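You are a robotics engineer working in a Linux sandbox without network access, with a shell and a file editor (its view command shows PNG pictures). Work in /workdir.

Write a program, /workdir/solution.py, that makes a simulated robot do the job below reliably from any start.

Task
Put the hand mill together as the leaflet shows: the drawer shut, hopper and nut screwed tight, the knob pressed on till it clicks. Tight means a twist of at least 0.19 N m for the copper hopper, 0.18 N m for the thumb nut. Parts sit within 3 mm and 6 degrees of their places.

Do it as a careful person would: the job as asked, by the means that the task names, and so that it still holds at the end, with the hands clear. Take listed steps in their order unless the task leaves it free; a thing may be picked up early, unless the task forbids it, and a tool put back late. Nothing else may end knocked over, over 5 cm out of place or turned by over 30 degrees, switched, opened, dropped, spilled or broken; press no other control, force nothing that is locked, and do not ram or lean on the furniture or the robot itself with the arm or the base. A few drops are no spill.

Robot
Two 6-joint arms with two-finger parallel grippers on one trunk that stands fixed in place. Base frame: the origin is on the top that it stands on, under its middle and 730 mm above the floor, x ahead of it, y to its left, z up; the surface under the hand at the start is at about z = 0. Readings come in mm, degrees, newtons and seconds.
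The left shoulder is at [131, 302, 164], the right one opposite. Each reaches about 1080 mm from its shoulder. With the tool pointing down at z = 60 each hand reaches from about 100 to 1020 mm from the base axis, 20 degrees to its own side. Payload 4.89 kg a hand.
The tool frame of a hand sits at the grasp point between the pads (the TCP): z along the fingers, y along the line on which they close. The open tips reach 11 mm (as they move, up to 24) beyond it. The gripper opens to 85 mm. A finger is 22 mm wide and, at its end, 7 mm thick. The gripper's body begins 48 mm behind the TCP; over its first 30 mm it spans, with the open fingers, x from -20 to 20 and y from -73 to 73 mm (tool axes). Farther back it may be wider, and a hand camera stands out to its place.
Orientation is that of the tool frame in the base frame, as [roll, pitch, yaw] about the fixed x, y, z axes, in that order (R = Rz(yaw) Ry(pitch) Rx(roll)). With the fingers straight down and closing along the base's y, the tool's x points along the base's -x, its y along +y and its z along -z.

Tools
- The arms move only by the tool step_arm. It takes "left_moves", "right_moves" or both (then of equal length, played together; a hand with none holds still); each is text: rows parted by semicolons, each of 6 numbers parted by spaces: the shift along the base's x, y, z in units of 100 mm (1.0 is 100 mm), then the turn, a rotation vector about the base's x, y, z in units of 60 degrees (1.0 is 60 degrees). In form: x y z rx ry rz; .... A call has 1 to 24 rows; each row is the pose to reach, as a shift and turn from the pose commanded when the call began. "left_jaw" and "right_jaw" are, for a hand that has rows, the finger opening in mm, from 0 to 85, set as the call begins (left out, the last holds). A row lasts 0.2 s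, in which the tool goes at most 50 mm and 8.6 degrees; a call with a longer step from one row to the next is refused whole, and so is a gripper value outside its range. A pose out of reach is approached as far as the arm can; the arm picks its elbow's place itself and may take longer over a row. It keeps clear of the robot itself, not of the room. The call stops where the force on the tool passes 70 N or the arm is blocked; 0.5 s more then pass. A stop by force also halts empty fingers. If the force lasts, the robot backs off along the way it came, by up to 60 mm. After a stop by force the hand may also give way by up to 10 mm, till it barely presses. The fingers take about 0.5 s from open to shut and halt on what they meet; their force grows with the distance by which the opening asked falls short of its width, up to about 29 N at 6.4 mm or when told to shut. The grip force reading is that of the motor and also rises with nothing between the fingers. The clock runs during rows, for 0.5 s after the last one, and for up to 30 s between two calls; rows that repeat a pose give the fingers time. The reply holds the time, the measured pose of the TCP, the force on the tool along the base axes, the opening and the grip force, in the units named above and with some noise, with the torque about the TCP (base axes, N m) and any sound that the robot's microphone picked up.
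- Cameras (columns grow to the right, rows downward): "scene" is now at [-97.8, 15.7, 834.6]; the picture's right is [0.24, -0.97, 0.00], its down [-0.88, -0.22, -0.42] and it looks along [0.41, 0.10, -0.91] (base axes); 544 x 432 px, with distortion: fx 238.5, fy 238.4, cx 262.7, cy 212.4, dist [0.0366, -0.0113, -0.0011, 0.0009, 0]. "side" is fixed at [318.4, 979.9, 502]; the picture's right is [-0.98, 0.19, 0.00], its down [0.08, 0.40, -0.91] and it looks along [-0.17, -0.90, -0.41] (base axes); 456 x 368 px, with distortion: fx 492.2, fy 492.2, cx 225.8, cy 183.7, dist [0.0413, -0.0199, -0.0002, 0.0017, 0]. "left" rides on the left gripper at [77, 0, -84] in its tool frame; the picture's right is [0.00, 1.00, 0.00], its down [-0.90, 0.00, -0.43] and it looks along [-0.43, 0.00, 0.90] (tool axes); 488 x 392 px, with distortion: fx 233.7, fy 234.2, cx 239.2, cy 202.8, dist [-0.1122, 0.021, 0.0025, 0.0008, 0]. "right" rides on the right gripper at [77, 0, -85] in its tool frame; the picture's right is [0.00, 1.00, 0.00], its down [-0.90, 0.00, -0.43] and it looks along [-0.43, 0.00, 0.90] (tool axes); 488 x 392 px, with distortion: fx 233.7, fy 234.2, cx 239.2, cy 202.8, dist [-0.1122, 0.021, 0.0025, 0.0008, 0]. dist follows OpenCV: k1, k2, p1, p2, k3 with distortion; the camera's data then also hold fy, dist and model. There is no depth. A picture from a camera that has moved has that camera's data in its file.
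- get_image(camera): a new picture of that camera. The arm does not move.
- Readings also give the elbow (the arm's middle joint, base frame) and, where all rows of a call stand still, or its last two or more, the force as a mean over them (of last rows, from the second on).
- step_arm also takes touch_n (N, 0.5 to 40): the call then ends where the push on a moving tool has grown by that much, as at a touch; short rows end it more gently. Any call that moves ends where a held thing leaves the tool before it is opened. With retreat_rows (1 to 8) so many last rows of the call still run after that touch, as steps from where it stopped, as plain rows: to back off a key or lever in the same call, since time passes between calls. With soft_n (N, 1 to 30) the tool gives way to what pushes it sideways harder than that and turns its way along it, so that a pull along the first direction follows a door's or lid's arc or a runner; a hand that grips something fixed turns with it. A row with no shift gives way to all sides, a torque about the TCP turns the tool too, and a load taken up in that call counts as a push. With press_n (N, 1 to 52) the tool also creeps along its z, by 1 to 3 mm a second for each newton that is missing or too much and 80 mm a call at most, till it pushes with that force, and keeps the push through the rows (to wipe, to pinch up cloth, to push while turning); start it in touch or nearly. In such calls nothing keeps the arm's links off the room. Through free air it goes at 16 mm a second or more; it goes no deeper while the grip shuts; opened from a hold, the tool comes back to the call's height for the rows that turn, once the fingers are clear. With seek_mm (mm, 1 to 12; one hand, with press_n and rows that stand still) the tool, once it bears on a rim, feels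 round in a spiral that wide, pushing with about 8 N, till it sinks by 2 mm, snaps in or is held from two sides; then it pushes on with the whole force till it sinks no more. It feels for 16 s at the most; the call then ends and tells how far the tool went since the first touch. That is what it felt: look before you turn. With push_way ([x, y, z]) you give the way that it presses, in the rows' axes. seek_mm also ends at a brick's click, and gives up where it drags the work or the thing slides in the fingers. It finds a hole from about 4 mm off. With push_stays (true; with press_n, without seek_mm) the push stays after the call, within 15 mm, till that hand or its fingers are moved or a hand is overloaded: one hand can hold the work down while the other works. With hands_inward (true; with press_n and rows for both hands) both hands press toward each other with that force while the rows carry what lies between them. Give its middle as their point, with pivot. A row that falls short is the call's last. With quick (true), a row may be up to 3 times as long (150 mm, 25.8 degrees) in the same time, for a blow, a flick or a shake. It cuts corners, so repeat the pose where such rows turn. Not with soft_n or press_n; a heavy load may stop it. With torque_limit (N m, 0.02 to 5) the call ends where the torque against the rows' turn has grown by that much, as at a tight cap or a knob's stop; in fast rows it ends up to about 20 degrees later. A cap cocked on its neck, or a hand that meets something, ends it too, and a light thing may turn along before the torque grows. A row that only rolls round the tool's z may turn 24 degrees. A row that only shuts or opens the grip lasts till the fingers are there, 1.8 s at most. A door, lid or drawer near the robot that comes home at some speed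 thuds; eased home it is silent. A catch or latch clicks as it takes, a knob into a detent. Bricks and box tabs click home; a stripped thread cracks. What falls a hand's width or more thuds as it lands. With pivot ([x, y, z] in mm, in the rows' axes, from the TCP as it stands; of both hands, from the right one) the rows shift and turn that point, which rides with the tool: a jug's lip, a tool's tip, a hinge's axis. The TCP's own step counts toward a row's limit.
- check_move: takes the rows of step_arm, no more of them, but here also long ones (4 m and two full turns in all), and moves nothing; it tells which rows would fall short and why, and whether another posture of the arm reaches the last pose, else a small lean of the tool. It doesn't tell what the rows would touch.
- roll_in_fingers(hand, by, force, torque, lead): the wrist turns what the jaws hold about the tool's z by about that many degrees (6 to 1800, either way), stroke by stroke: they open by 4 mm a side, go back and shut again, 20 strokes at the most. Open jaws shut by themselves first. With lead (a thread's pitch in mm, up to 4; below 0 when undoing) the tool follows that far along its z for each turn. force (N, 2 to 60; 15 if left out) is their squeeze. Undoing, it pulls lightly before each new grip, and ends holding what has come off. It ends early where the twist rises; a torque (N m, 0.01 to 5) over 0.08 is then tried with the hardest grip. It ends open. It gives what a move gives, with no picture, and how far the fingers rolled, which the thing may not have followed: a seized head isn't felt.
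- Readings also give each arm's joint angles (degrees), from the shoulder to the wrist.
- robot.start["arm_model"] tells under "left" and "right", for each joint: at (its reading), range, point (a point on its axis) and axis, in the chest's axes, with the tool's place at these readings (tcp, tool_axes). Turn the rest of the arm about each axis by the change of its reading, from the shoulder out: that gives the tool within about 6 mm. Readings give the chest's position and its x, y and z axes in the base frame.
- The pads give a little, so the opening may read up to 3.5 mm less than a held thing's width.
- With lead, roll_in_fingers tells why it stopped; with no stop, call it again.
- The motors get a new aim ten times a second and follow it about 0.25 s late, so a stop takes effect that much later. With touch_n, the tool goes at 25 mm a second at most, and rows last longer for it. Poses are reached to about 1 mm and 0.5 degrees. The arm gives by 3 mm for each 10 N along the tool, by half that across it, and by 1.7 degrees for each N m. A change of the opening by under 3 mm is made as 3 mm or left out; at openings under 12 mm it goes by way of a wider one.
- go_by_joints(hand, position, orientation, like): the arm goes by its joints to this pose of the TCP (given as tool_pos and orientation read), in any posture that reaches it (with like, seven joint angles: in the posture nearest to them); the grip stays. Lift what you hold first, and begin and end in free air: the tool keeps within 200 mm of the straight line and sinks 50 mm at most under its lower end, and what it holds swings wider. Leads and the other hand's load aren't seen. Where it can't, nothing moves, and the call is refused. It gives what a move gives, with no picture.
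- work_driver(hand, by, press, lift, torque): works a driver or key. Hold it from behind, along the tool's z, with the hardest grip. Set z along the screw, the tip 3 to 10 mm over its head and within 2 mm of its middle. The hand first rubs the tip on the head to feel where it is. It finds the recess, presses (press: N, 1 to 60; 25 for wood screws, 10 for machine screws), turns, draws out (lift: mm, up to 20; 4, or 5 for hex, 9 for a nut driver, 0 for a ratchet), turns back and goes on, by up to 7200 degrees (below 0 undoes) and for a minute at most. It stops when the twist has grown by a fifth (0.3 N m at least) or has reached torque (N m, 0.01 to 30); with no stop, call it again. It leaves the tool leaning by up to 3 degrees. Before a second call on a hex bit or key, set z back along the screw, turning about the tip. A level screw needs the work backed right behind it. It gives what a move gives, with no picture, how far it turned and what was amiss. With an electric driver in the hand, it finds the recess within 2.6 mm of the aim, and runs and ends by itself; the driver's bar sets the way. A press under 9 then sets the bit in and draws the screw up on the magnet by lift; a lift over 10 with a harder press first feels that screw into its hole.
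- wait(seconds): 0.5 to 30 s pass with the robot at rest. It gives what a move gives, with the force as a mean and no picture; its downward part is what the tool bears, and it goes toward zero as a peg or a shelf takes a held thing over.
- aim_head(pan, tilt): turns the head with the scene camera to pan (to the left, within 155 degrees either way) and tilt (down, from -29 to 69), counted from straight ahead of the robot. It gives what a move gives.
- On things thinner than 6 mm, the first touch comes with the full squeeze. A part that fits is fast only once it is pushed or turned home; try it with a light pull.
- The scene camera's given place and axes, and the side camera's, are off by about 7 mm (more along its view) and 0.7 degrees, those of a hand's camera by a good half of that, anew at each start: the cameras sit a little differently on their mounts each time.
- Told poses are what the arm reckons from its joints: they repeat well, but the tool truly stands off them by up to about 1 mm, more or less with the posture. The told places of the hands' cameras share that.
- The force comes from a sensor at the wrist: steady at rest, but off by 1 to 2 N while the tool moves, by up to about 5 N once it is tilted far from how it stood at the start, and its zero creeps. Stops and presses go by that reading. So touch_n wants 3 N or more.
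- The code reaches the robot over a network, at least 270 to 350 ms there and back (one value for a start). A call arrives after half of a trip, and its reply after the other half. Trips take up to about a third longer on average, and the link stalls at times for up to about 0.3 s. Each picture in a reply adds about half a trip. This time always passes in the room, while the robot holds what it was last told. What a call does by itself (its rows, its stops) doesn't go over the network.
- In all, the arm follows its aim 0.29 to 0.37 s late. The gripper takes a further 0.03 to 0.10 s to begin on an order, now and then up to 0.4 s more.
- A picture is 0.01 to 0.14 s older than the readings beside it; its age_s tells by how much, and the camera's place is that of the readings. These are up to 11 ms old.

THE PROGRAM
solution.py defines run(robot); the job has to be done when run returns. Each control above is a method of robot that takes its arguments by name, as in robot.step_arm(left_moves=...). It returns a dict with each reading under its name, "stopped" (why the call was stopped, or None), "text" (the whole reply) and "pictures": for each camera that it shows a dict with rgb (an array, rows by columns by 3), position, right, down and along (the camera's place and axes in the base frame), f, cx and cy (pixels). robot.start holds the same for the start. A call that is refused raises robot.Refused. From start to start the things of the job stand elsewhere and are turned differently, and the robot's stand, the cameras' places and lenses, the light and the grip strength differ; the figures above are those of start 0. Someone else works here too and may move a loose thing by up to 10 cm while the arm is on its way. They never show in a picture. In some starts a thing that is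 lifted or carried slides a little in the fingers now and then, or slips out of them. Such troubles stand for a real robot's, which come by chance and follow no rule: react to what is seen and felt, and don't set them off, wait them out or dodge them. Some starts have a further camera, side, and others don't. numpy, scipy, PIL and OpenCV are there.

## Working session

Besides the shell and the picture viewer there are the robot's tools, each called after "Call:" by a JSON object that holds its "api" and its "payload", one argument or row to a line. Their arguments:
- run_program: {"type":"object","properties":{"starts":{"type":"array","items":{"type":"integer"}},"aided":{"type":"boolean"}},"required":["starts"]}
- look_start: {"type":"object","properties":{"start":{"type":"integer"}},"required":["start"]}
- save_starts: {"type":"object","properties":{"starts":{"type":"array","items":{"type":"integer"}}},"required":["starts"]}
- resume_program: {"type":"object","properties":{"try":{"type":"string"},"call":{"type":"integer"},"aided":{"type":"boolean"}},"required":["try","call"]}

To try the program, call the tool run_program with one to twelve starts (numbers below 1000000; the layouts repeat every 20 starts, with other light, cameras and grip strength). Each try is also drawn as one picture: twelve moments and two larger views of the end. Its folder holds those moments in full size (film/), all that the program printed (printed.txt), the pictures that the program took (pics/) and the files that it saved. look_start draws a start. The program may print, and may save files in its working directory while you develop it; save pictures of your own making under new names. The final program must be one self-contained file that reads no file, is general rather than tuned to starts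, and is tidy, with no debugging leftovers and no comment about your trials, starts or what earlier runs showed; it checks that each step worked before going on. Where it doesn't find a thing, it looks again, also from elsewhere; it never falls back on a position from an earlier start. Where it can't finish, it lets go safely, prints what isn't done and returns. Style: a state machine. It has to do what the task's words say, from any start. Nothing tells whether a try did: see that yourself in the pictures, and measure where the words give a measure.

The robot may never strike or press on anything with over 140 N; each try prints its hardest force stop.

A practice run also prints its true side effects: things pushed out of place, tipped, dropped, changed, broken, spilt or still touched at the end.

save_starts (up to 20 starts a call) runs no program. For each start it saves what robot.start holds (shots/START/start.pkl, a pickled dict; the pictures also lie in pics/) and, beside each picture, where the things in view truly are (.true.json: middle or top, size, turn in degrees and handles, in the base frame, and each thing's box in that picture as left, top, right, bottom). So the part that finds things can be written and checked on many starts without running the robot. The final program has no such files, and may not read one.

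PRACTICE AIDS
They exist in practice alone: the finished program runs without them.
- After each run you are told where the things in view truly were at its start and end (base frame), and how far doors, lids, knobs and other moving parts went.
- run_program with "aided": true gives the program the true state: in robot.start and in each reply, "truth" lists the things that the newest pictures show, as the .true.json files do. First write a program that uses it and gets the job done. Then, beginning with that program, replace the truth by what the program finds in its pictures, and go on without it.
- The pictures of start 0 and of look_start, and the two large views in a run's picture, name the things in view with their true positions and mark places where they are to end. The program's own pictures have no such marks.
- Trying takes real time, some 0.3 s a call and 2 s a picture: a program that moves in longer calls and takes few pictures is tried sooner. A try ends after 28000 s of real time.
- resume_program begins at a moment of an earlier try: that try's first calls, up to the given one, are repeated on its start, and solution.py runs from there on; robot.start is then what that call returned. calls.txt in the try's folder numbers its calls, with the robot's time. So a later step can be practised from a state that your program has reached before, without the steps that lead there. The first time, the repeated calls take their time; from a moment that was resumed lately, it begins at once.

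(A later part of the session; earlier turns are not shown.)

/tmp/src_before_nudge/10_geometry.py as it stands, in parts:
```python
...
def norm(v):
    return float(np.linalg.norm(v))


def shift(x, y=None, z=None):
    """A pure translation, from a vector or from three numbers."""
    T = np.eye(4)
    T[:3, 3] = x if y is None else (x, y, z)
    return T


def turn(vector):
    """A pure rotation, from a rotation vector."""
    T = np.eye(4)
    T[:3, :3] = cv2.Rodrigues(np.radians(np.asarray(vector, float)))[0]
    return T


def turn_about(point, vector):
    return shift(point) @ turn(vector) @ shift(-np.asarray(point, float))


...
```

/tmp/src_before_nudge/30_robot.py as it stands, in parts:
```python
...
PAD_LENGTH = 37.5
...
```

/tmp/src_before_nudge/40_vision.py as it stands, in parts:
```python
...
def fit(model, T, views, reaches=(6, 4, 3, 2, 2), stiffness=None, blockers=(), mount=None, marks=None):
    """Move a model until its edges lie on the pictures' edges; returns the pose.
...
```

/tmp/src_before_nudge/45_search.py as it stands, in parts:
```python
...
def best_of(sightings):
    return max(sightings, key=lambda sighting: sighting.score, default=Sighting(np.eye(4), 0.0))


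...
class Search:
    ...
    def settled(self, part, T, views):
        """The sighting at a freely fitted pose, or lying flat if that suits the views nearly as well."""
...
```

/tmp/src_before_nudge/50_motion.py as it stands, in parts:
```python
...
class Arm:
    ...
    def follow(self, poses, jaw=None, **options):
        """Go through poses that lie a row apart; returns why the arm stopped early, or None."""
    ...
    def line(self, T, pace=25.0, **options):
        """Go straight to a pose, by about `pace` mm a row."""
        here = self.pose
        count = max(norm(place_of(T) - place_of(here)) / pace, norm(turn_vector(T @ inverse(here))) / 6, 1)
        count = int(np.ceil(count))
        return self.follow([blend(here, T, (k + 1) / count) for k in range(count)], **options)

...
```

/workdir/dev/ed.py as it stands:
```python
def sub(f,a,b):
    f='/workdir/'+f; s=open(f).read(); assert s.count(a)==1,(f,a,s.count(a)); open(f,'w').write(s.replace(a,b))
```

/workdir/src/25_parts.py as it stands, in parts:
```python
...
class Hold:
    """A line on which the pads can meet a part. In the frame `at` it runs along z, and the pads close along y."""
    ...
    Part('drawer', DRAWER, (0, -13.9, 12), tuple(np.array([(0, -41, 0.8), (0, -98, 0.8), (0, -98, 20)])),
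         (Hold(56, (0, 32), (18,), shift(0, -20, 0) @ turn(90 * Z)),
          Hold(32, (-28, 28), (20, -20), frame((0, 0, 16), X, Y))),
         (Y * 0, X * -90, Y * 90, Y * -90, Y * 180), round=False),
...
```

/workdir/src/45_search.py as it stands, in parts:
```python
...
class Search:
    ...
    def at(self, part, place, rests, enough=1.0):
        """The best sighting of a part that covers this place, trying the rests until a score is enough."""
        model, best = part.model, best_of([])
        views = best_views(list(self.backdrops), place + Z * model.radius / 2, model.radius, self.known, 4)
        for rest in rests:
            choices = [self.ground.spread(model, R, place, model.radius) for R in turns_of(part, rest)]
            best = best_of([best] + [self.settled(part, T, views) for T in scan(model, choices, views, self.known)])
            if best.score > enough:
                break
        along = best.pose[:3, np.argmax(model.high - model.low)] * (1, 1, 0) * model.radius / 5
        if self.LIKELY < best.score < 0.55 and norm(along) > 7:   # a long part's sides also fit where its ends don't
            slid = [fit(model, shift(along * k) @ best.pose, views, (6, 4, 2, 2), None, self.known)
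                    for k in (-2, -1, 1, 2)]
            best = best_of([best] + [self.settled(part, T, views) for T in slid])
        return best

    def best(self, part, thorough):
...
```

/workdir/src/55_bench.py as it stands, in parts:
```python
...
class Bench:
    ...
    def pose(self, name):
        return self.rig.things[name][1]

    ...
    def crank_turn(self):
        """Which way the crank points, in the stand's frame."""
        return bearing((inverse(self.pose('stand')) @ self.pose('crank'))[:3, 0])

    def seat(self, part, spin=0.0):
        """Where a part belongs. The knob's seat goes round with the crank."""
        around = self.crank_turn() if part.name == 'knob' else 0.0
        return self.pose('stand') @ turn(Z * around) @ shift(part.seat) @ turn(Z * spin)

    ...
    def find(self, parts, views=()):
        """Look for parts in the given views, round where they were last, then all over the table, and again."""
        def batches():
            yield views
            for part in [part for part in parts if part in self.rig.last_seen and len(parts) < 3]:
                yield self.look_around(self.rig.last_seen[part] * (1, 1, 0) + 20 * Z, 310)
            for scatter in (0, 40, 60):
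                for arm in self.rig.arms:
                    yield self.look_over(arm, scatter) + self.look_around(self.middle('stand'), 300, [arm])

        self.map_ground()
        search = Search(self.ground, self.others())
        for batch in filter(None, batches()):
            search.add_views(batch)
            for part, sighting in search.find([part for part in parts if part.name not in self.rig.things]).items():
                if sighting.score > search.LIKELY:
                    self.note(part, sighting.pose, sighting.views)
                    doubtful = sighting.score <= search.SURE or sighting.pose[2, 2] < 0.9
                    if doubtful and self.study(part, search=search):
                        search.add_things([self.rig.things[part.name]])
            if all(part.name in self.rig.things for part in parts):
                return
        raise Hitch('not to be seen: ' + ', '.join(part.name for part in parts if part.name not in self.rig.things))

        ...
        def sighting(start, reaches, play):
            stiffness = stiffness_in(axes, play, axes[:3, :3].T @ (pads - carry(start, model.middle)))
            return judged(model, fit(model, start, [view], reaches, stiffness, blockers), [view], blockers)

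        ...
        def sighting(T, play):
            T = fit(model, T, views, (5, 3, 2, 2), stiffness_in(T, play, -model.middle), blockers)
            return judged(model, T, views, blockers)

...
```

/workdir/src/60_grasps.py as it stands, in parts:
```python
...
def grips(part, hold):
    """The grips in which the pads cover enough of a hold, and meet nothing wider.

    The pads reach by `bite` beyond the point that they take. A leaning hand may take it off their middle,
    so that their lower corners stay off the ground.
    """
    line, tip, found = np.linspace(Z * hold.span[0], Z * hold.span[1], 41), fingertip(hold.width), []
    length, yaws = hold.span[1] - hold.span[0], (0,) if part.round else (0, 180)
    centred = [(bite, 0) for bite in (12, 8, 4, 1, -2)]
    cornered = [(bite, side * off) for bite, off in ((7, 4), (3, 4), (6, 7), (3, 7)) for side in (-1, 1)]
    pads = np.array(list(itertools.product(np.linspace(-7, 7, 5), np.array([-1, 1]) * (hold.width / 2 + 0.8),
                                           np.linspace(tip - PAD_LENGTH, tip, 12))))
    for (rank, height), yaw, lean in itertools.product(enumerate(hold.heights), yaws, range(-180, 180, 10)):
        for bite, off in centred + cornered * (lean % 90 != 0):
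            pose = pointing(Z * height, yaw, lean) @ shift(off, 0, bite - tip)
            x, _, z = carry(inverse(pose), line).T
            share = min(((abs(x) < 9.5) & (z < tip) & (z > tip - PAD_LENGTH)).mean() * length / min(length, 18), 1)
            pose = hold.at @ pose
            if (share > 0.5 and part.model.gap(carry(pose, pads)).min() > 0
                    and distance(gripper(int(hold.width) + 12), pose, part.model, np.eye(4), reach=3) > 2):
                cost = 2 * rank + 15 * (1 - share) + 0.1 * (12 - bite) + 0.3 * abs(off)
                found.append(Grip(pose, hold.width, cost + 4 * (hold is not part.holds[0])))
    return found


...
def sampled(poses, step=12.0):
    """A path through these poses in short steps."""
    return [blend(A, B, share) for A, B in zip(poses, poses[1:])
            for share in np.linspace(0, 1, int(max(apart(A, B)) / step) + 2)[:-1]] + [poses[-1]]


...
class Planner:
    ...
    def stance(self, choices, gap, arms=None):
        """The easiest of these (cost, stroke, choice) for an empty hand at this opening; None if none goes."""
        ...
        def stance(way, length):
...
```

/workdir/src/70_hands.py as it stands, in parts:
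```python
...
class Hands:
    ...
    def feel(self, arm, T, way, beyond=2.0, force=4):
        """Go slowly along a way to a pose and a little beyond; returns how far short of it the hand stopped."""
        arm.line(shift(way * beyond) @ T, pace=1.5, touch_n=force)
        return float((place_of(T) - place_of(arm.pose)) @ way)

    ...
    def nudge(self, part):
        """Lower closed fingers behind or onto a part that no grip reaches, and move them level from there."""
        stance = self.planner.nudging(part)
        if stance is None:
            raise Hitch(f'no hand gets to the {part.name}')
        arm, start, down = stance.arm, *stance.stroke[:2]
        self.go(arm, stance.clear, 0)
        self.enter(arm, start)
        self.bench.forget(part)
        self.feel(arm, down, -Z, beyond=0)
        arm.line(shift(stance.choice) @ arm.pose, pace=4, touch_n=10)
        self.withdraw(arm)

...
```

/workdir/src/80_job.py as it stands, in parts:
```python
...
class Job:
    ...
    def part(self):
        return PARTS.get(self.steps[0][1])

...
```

```bash
cd /workdir; for s in 9 3 11; do echo "== $s"; grep -A7 "^\[NUDGE" runs/052_start$s/log.txt | cut -c1-260 | head -24; done; echo; grep -n "" runs/052_start9/calls.txt | sed -n '180,189p' | cut -c1-250;  grep -n "" runs/052_start3/calls.txt | sed -n '362,371p' | cut -c1-250
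```

```text
== 9
[NUDGE knob] #179 t 444 cpu 70
    nudge ('right', [-60.0, 0.0, 0.0], [560.9, 21.4, 44.5], 50)
      #180 step_arm right {'right_jaw': 0.0} at [507.3, 22.4, 101.2] F [-0.4, -0.3, 0.1]: None | gap 0.0 grip 30.8
      #185 step_arm right {'touch_n': 4} at [561.4, 21.7, 51.7] F [-0.8, -0.1, 0.0]: stopped in row 7 (right hand): the force on the tool changed by as muc | 
    #185 feel short 7.2
[FIND knob] #187 t 466 cpu 70
    search {'knob': 0.68}
    #196 note knob [578.9, 21.7, 15.6] err [0.9, -0.3, -0.4] tilt 180/180 sc 0.36 0.66 0.68
== 3
[NUDGE nut] #361 t 932 cpu 130
    nudge ('left', [30.0, -52.0, 0.0], [400.0, 123.8, 59.3], 0)
      #362 step_arm left {'left_jaw': 0.0} at [398.7, 126.8, 139.1] F [-0.1, 1.4, -0.1]: None | gap 0.0 grip 23.7
      #363 step_arm left {'left_jaw': 0.0} at [400.1, 122.9, 141.0] F [-0.3, 1.0, -0.5]: None | gap 0.0 grip 23.5
      #368 step_arm left {'touch_n': 4} at [400.5, 124.5, 62.0] F [0.1, 1.0, 0.6]: stopped in row 9 (left hand): the force on the tool changed by as much | 
    #368 feel short 2.7
[FIND nut] #370 t 958 cpu 130
    search {'nut': 0.38}
== 11
[NUDGE nut] #331 t 834 cpu 111
    nudge None
Hitch: no hand gets to the nut
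[RECOVER nut] #331 t 834 cpu 112
[TAKE nut] #331 t 834 cpu 112
    plan None
    #337 note nut [626.5, 84.8, 8.2] err [3.5, -1.2, -4.8] tilt 0/90 sc 0.53 0.51 0.45
[NUDGE nut] #337 t 855 cpu 114
    nudge None
Hitch: no hand gets to the nut
[RECOVER nut] #337 t 855 cpu 115
[FIND nut] #337 t 855 cpu 115
Traceback (most recent call last):
  File "solution.py", line 2561, in run
    state = getattr(self, state.name.lower())()

180:180 449.9 s step_arm
181:181 453.6 s step_arm
182:182 454.7 s step_arm
183:183 455.9 s step_arm
184:184 457.0 s step_arm
185:185 459.1 s step_arm
186:186 463.0 s step_arm
187:187 466.4 s step_arm
188:188 470.8 s step_arm
189:189 475.8 s step_arm
362:362 939.5 s step_arm
363:363 942.1 s step_arm
364:364 945.8 s step_arm
365:365 947.1 s step_arm
366:366 948.3 s step_arm
367:367 949.5 s step_arm
368:368 952.3 s step_arm
369:369 956.3 s step_arm
370:370 958.3 s step_arm
371:371 961.4 s step_arm
```

```bash
cd /workdir; for s in 7 12; do echo "== $s"; grep -v "^\[RECOVER\|^\[SET\|check_move\|^\[TAKE\|^\[FIND\|bring spin\|search" runs/052_start$s/log.txt | awk '/RECOVERED crank/{p=1} /DROPPED/{p=0} p' | cut -c1-175 | head -75; done
```

```text
== 7
RECOVERED crank
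    #160 load crank moved [0.1, 0.1] err [-0.1, -1.0, -0.1] tilt 90/90 yaw -3.8 sc 0.45 0.49 0.49
      #162 step_arm right {'touch_n': 4} at [202.5, -100.6, 40.4] F [0.2, 1.6, -1.2]: stopped in row 6 (right hand): the force on the tool changed by as muc | 
    #162 feel short 0.4
    #162 note crank [204.9, -104.8, 61.1]
Hitch: next part
    plan ('drawer', 'left', 'lean', 30, 'open', 78, 'aside')
    #167 refit drawer True err [-0.8, 0.7, -0.6] tilt 0/0 yaw 0.2 sc 0.76
      #173 step_arm left {'left_jaw': 0.0} at [237.9, 220.1, 42.8] F [-0.2, 0.4, 1.7]: None | gap 2.8 grip 27.2
Hitch: the fingers did not close on the drawer
    #181 note drawer [249.5, 192.1, 29.4] err [-0.5, 1.1, -0.6] tilt 0/0 yaw -0.2 sc 0.66 0.67 0.66
    plan ('drawer', 'left', 'lean', -30, 'open', 64, 'aside')
    #185 refit drawer True err [-0.6, 0.5, -0.6] tilt 0/0 yaw -0.6 sc 0.73
      #191 step_arm left {'left_jaw': 0.0} at [266.9, 190.2, 45.2] F [-0.4, 0.3, 1.8]: None | gap 56.0 grip 31.3
    #192 take True gap 56.0
    #199 load drawer moved [0.1, 0.1] err [0.1, 0.0, 0.3] tilt 90/90 yaw -0.0 sc 0.33 0.35 0.61
      #201 step_arm left {'touch_n': 4} at [188.2, 235.8, 87.5] F [0.4, -0.3, 3.2]: stopped in row 6 (left hand): the force on the tool changed by as much | 
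    #201 feel short 0.9
    #201 note drawer [172.5, 235.8, 70.2]
LAID drawer [-90.  -0.  -0.]
Hitch: laid
    #210 note drawer [172.8, 236.4, 69.3] err [-0.2, 0.4, -0.7] tilt 90/90 yaw -0.1 sc 0.70 0.64 0.56
    #217 note drawer [172.8, 236.1, 69.3] err [-0.2, 0.1, -0.7] tilt 90/90 yaw 0.3 sc 0.09 0.73 0.73
CANNOT LAY
    plan ('knob', 'left', 'lean', 0, 'open', 50, 'aside')
    #219 refit knob True err [-0.2, 0.5, -0.4] tilt 0/0 sc 0.81
      #225 step_arm left {'left_jaw': 0.0} at [131.5, 62.4, 44.7] F [0.0, -0.3, 0.5]: None | gap 27.6 grip 31.1
    #226 take True gap 27.6
    #232 load knob moved [0.1, 0.0] err [0.4, -0.1, -1.1] tilt 0/1 sc 0.12 0.09 0.66
      #234 step_arm left {'touch_n': 4} at [283.1, -207.1, 44.6] F [-0.1, 0.3, 0.7]: stopped in row 8 (left hand): the force on the tool changed by as much | 
    #234 feel short -0.8
    #234 note knob [283.1, -207.0, 26.8]
    plan ('drawer', 'left', 'lean', 60, 'open', 78, 'aside')
    #238 refit drawer True err [-0.2, 0.2, -0.7] tilt 90/90 yaw 0.4 sc 0.72
      #244 step_arm left {'left_jaw': 0.0} at [186.1, 236.0, 88.8] F [0.8, -0.6, 2.1]: None | gap 61.2 grip 31.8
Hitch: the fingers did not close on the drawer
    #254 note drawer [172.5, 236.4, 69.3] err [-0.5, 0.4, -0.7] tilt 90/90 yaw 0.0 sc 0.70 0.60 0.54
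    #261 note drawer [172.9, 236.5, 69.3] err [-0.1, 0.5, -0.7] tilt 90/90 yaw 0.5 sc 0.07 0.70 0.69
    plan ('drawer', 'left', 'lean', 60, 'open', 78, 'aside')
    #264 refit drawer True err [-0.2, 0.5, -0.7] tilt 90/90 yaw 0.5 sc 0.67
      #270 step_arm left {'left_jaw': 0.0} at [188.8, 236.8, 87.3] F [0.2, -0.5, 1.7]: None | gap 56.0 grip 31.8
    #271 take True gap 56.0
    #278 load drawer moved [1.3, 0.8] err [-0.8, 1.2, -0.4] tilt 1/0 yaw -0.8 sc 0.38 0.60 0.48
      #280 step_arm left {'touch_n': 4} at [173.1, 217.3, 46.5] F [-0.8, 0.1, 1.7]: stopped in row 6 (left hand): the force on the tool changed by as much | 
    #280 feel short 0.4
    #280 note drawer [173.2, 235.3, 29.8]
    plan ('drawer', 'left', 'lean', 10, 'open', 78, '')
    #285 refit drawer True err [0.1, 1.0, -0.2] tilt 0/0 yaw 0.2 sc 0.83
      #291 step_arm left {'left_jaw': 0.0} at [173.0, 215.9, 45.4] F [0.1, 0.2, 0.3]: None | gap 56.0 grip 31.1
    #292 take True gap 56.0
RECOVERED drawer
    #298 load drawer moved [0.4, 0.6] err [-0.4, 0.5, 0.2] tilt 0/0 yaw 0.1 sc 0.71 0.71 0.67
      #300 step_arm left {'touch_n': 4} at [172.6, 216.2, 45.9] F [-0.1, 0.7, 0.9]: stopped in row 6 (left hand): the force on the tool changed by as much | 
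    #300 feel short 0.6
    #300 note drawer [172.6, 235.8, 29.8]
Hitch: next part
    plan ('knob', 'right', 'lean', 0, 'open', 50, '')
    #309 note knob [283.1, -207.0, 27.6] err [0.1, 0.0, -0.4] tilt 0/0 sc 0.43 0.82 0.82
    plan ('knob', 'right', 'lean', 0, 'open', 50, '')
    #311 refit knob True err [0.2, -0.0, -0.4] tilt 0/0 sc 0.82
      #317 step_arm right {'right_jaw': 0.0} at [283.7, -206.2, 45.0] F [-0.4, 0.9, -0.5]: None | gap 27.6 grip 32.0
    #318 take True gap 27.6
      #320 step_arm right {'right_jaw': 50.0} at [454.8, 35.8, 187.4] F [-1.0, -0.2, -0.5]: None | heard: thud, thud
== 12
RECOVERED crank
    #197 load crank moved [0.3, 0.3] err [1.5, 0.8, -0.2] tilt 90/89 yaw 19.7 sc 0.75 0.71 0.66
      #199 step_arm right {'touch_n': 4} at [318.3, -261.3, 39.5] F [0.0, -0.1, 1.6]: stopped in row 7 (right hand): the force on the tool changed by as muc | 
    #199 feel short 0.0
    #199 note crank [314.7, -263.3, 60.8]
Hitch: next part
    plan ('drawer', 'left', 'lean', -30, 'open', 78, 'aside')
    #205 refit drawer True err [0.4, 0.3, -0.6] tilt 0/0 yaw 0.2 sc 0.73
      #211 step_arm left {'left_jaw': 0.0} at [227.2, 125.2, 43.2] F [-2.7, 0.0, 6.5]: None | gap 61.3 grip 23.0
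Hitch: the fingers did not close on the drawer
    #219 note drawer [247.2, 125.3, 29.4] err [0.2, 0.3, -0.6] tilt 0/0 yaw -0.1 sc 0.79 0.57 0.55
    plan ('drawer', 'left', 'lean', -40, 'open', 78, 'aside')
    #221 refit drawer False sc 0.02
    #221 take False gap 78.3
    #228 note drawer [314.9, 103.0, 29.4] err [-0.1, 0.0, -0.6] tilt 0/0 yaw -0.0 sc 0.69 0.47 0.54
    plan ('drawer', 'left', 'lean', -40, 'open', 78, 'aside')
    #230 refit drawer True err [0.0, 0.4, -0.6] tilt 0/0 yaw -0.1 sc 0.64
      #236 step_arm left {'left_jaw': 0.0} at [295.7, 103.3, 45.0] F [-1.1, -0.5, 0.6]: None | gap 61.3 grip 22.6
Hitch: the fingers did not close on the drawer
    #245 note drawer [315.5, 103.8, 29.4] err [0.5, -0.2, -0.6] tilt 0/0 yaw -0.3 sc 0.72 0.48 0.53
    plan ('drawer', 'left', 'lean', -30, 'open', 78, 'aside')
    #247 refit drawer True err [0.7, -0.3, -0.6] tilt 0/0 yaw -0.2 sc 0.69
      #253 step_arm left {'left_jaw': 0.0} at [299.2, 103.9, 45.5] F [-1.2, 0.1, 0.3]: None | gap 55.9 grip 22.8
    #254 take True gap 55.9
    #260 load drawer moved [0.4, 0.6] err [-0.2, -0.0, -1.2] tilt 91/90 yaw -0.0 sc 0.18 0.53 0.53
      #262 step_arm left {'touch_n': 4} at [303.3, 121.9, 86.6] F [0.7, 0.4, 2.1]: stopped in row 7 (left hand): the force on the tool changed by as much | 
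    #262 feel short -0.0
    #262 note drawer [295.2, 135.8, 69.3]
LAID drawer [-90.  -0.  -0.]
Hitch: laid
    #270 note drawer [295.3, 135.7, 69.3] err [-0.7, -0.3, -0.7] tilt 90/90 yaw 0.3 sc 0.72 0.60 0.57
    #277 note drawer [295.3, 135.8, 69.3] err [-0.7, -0.2, -0.7] tilt 90/90 yaw 0.2 sc 0.07 0.76 0.74
CANNOT LAY
    plan ('drawer', 'left', 'lean', 60, 'open', 78, 'aside')
    #280 refit drawer True err [-0.7, -0.1, -0.7] tilt 90/90 yaw 0.3 sc 0.52
      #286 step_arm left {'left_jaw': 0.0} at [302.3, 125.0, 88.6] F [0.8, 0.4, 0.4]: None | gap 61.3 grip 22.2
Hitch: the fingers did not close on the drawer
    #294 note drawer [295.4, 136.2, 69.3] err [-0.6, 0.2, -0.7] tilt 90/90 yaw 0.3 sc 0.71 0.61 0.55
    #301 note drawer [295.2, 136.2, 69.3] err [-0.8, 0.2, -0.7] tilt 90/90 yaw 0.4 sc 0.07 0.75 0.74
    plan ('drawer', 'left', 'lean', 60, 'open', 78, 'aside')
    #304 refit drawer True err [-0.6, 0.3, -0.7] tilt 90/90 yaw 0.4 sc 0.52
      #310 step_arm left {'left_jaw': 0.0} at [303.8, 122.0, 90.8] F [0.6, 0.8, 4.6]: None | gap 61.6 grip 22.6
Hitch: the fingers did not close on the drawer
    #318 note drawer [295.4, 136.4, 69.3] err [0.4, 0.4, -0.7] tilt 90/90 yaw -0.3 sc 0.57 0.76 0.76
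    #325 note drawer [295.3, 136.2, 69.3] err [0.3, 0.2, -0.7] tilt 90/90 yaw -0.4 sc 0.12 0.76 0.75
    plan ('drawer', 'left', 'lean', 60, 'open', 78, 'aside')
    #328 refit drawer True err [0.3, 0.3, -0.7] tilt 90/90 yaw -0.4 sc 0.50
      #334 step_arm left {'left_jaw': 0.0} at [303.4, 122.3, 87.3] F [0.9, 0.0, 0.5]: None | gap 55.9 grip 22.8
    #335 take True gap 55.9
    #341 load drawer moved [0.3, 0.3] err [0.7, 0.0, 0.5] tilt 1/1 yaw -0.0 sc 0.42 0.61 0.57
      #343 step_arm left {'touch_n': 4} at [303.4, 151.3, 46.4] F [0.4, 0.3, 1.5]: stopped in row 6 (left hand): the force on the tool changed by as much | 
    #343 feel short 1.1
    #343 note drawer [294.9, 136.4, 30.3]
    plan ('drawer', 'left', 'lean', 0, 'open', 78, '')
    #351 note drawer [294.6, 135.7, 29.4] err [-0.4, -0.3, -0.6] tilt 0/0 yaw -0.4 sc 0.44 0.79 0.79
    plan ('drawer', 'left', 'lean', 0, 'open', 78, '')
    #354 refit drawer True err [-0.3, -0.3, -0.6] tilt 0/0 yaw -0.4 sc 0.78
      #359 step_arm left {'left_jaw': 0.0} at [302.8, 150.6, 37.7] F [-0.3, 0.5, 0.1]: None | gap 55.9 grip 22.3
    #360 take True gap 55.9
RECOVERED drawer
    #367 load drawer moved [0.1, 0.1] err [0.6, 0.5, 0.1] tilt 0/0 yaw -0.1 sc 0.44 0.70 0.70
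      #369 step_arm left {'touch_n': 4} at [281.0, 128.0, 37.8] F [-0.2, 0.6, 0.6]: stopped in row 6 (left hand): the force on the tool changed by as much | 
    #369 feel short 0.3
    #369 note drawer [295.4, 136.3, 29.7]
Hitch: next part
    plan ('nut', 'right', 'lean', 0, 'open', 48, '')
    #380 note nut [172.2, -88.4, 20.1] err [0.2, 0.6, -0.9] tilt 0/0 sc 0.65 0.73 0.73
    plan ('nut', 'right', 'lean', 0, 'open', 48, '')
    #382 refit nut True err [0.3, 0.6, -0.9] tilt 0/0 sc 0.73
      #388 step_arm right {'right_jaw': 0.0} at [173.2, -88.7, 38.5] F [-0.5, 0.0, 0.2]: None | gap 25.7 grip 22.5
    #389 take True gap 25.7
      #391 step_arm right {'right_jaw': 50.0} at [500.5, -5.2, 139.6] F [-0.6, -0.1, -0.6]: None | heard: thud
```

```bash
cd /workdir/dev; python3 - <<'E'
from ed import sub
sub('src/60_grasps.py','''    pads = np.array(list(itertools.product(np.linspace(-7, 7, 5), np.array([-1, 1]) * (hold.width / 2 + 0.8),
                                           np.linspace(tip - PAD_LENGTH, tip, 12))))''','''    pads = np.array(list(itertools.product(np.linspace(-1, 1, 7) * (7 if part.round else 12.5),
                                           np.array([-1, 1]) * (hold.width / 2 + 0.8),
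                                           np.linspace(tip - PAD_LENGTH, tip, 14))))''')
sub('src/25_parts.py','''         (Hold(56, (0, 32), (18,), shift(0, -20, 0) @ turn(90 * Z)),
''','''         (Hold(56, (0, 32), (18,), shift(0, -20, 0) @ turn(90 * Z)), Hold(56, (0, 32), (18,), turn(90 * Z)),
''')
sub('src/70_hands.py','''        self.feel(arm, down, -Z, beyond=0)
        arm.line(shift(stance.choice) @ arm.pose, pace=4, touch_n=10)
''','''        on_top = self.feel(arm, down, -Z, beyond=0) > 1
        poses = [arm.pose] * 3 + sampled([arm.pose, shift(stance.choice) @ arm.pose], 4.1)
        arm.follow(poses, **({'press_n': 5, 'push_way': [0, 0, -1]} if on_top else {'touch_n': 10}))
''')
sub('src/55_bench.py','''        around = self.crank_turn() if part.name == 'knob' else 0.0
''','''        around = self.crank_turn() if part.name == 'knob' and 'crank' in self.seated else 0.0
''')
sub('src/55_bench.py','''                    doubtful = sighting.score <= search.SURE or sighting.pose[2, 2] < 0.9
''','''                    doubtful = sighting.score <= search.SURE or sighting.pose[2, 2] < 0.9 or part in self.rig.last_seen
''')
sub('src/45_search.py','''        along = best.pose[:3, np.argmax(model.high - model.low)] * (1, 1, 0) * model.radius / 5
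        if self.LIKELY < best.score < 0.55 and norm(along) > 7:   # a long part's sides also fit where its ends don't
            slid = [fit(model, shift(along * k) @ best.pose, views, (6, 4, 2, 2), None, self.known)
                    for k in (-2, -1, 1, 2)]
            best = best_of([best] + [self.settled(part, T, views) for T in slid])
        return best
''','''        along, rivals = best.pose[:3, np.argmax(model.high - model.low)] * (1, 1, 0) * model.radius / 5, []
        if best.score < 0.55 and norm(along) > 7:   # a long part's sides also fit where its ends don't
            rivals += [shift(along * k) @ best.pose for k in (-2, -1, 1, 2)]
        if part.round and len(part.rests) > 2:      # and a squat one looks much the same upside down
            rivals += [best.pose @ turn_about(model.middle, 180 * Y)]
        return best_of([best] + [self.settled(part, fit(model, T, views, (6, 4, 2, 2), None, self.known), views)
                                 for T in rivals if best.score > self.LIKELY])
''')
E
export OMP_NUM_THREADS=1 OPENBLAS_NUM_THREADS=1; (python3 rests.py crank > /tmp/d0.txt 2>&1 & python3 rests.py drawer > /tmp/d1.txt 2>&1; python3 dry.py start37 start27 >> /tmp/d1.txt; wait); cat /tmp/d0.txt /tmp/d1.txt; ls *.py | tr '\n' ' '
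```

```text
crank [ -0. -90.  -0.]|cra(aside up [0. 0. 1.]) l -30>60 w14|cra l 0>0 w22 t5
crank [90.  0.  0.]|cra(aside up [1. 0. 0.]) l 60>-30 w9|cra(aside up [0. 0. 1.]) r -40>50 w14|cra r 0>0 w22 t12
crank [-90.  -0.  -0.]|cra(aside up [1. 0. 0.]) l -40>50 w9|cra(aside up [0. 0. 1.]) l -50>40 w14|cra l 0>0 w22 t13
crank [  0. 188.   0.]|cra(aside up [1. 0. 0.]) l -22>60 w14|cra(aside up [1. 0. 0.]) l 0>0 w14|cra(aside up [0. 0. 1.]) r -30>60 w14|cra r 0>0 w22 t25
drawer [-90.  -0.  -0.]|dra(aside up [ 0. -1.  0.]) l 0>0 w32|dra l -60>30 w56 t6
drawer [ 0. 90.  0.]|dra(aside up [ 0. -1.  0.]) l -50>40 w32|dra l -60>30 w56 t1
drawer [ -0. -90.  -0.]|dra(aside up [ 0. -1.  0.]) l -40>50 w32|dra l -60>30 w56 t1
drawer [  0. 180.   0.]|dra(aside up [ 0. -1.  0.]) l -40>50 w56|dra l -60>30 w56 t2
{'drawer': [240, 538, 916], 'spindle': [632], 'ring': [751, 400], 'hopper': [759], 'lid': [784], 'collar': [400, 400], 'crank': [696, 590, 36, 1392], 'nut': [400, 400], 'knob': [400, 400], 'brush': [717]} t14
start37 lid(aside) r 0>0|cra(aside) r 0>0|dra l 0>0|[r]|spi r 0>0|rin l 20>20|hop l 0>0|[r]|lid l 0>0|col r 0>0|dir 60|cra l 10>10|nut r 0>0|[l]|[r]|kno r 0>0|[r]|bru r 30>30
start27 kno(aside) l 0>0|dra l 0>0|[l]|spi l 40>40|rin l 20>20|hop l 0>0|[l]|lid r 0>0|col r 53>10|dir 60|cra r 0>0|nut r 30>30|[l]|[l] t7|kno r 0>0|[r]|bru r 30>30
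aid.py ba.py base.py build.py const9.py data.py drop.py dry.py ed.py exp.py fake.py geo.py ld.py lint.py load.py mix.py mk.py mont.py probe.py rests.py sf.py shapefit.py spy.py st.py stress.py stress2.py t1.py t10.py t11.py t12.py t13.py t14.py t15.py t16.py t17.py t18.py t19.py t1b.py t2.py t20.py t21.py t22.py t23.py t24.py t25.py t26.py t27.py t3.py t30.py t31.py t32.py t33.py t34.py t35.py t36.py t37.py t38.py t39.py t4.py t40.py t41.py t42.py t43.py t44.py t45.py t46.py t47.py t48.py t49.py t5.py t50.py t51.py t52.py t55.py t56.py t57.py t58.py t59.py t6.py t60.py t61.py t62.py t7.py t8.py t9.py timing.py why.py x1.py x2.py 
```

```bash
cd /workdir; ls; cat go; wc -l src/*
```

```text
dev
go
pics
runs
shots
solution.py
src
start0
tt.py
#!/bin/bash
# go [RUN/START N [stop-expr]] : build with the spy, optionally resuming a saved state
cd /workdir; : > /tmp/res.py
if [ -n "$1" ] && [ "$1" != - ]; then echo "RESUME='/workdir/runs/0${1/\//_start}/state_$2.pkl'" > /tmp/res.py; cat /tmp/res.py; fi
if [ -n "$3" ]; then echo "STOP=lambda job: $3" >> /tmp/res.py; fi
python3 dev/build.py dev/spy.py /tmp/res.py $EXTRA
   106 src/10_geometry.py
     7 src/15_stuff.py
   201 src/20_shapes.py
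    99 src/25_parts.py
   161 src/30_robot.py
   252 src/40_vision.py
   277 src/45_search.py
   280 src/50_motion.py
   334 src/55_bench.py
   434 src/60_grasps.py
   339 src/70_hands.py
   252 src/80_job.py
  2742 total
```

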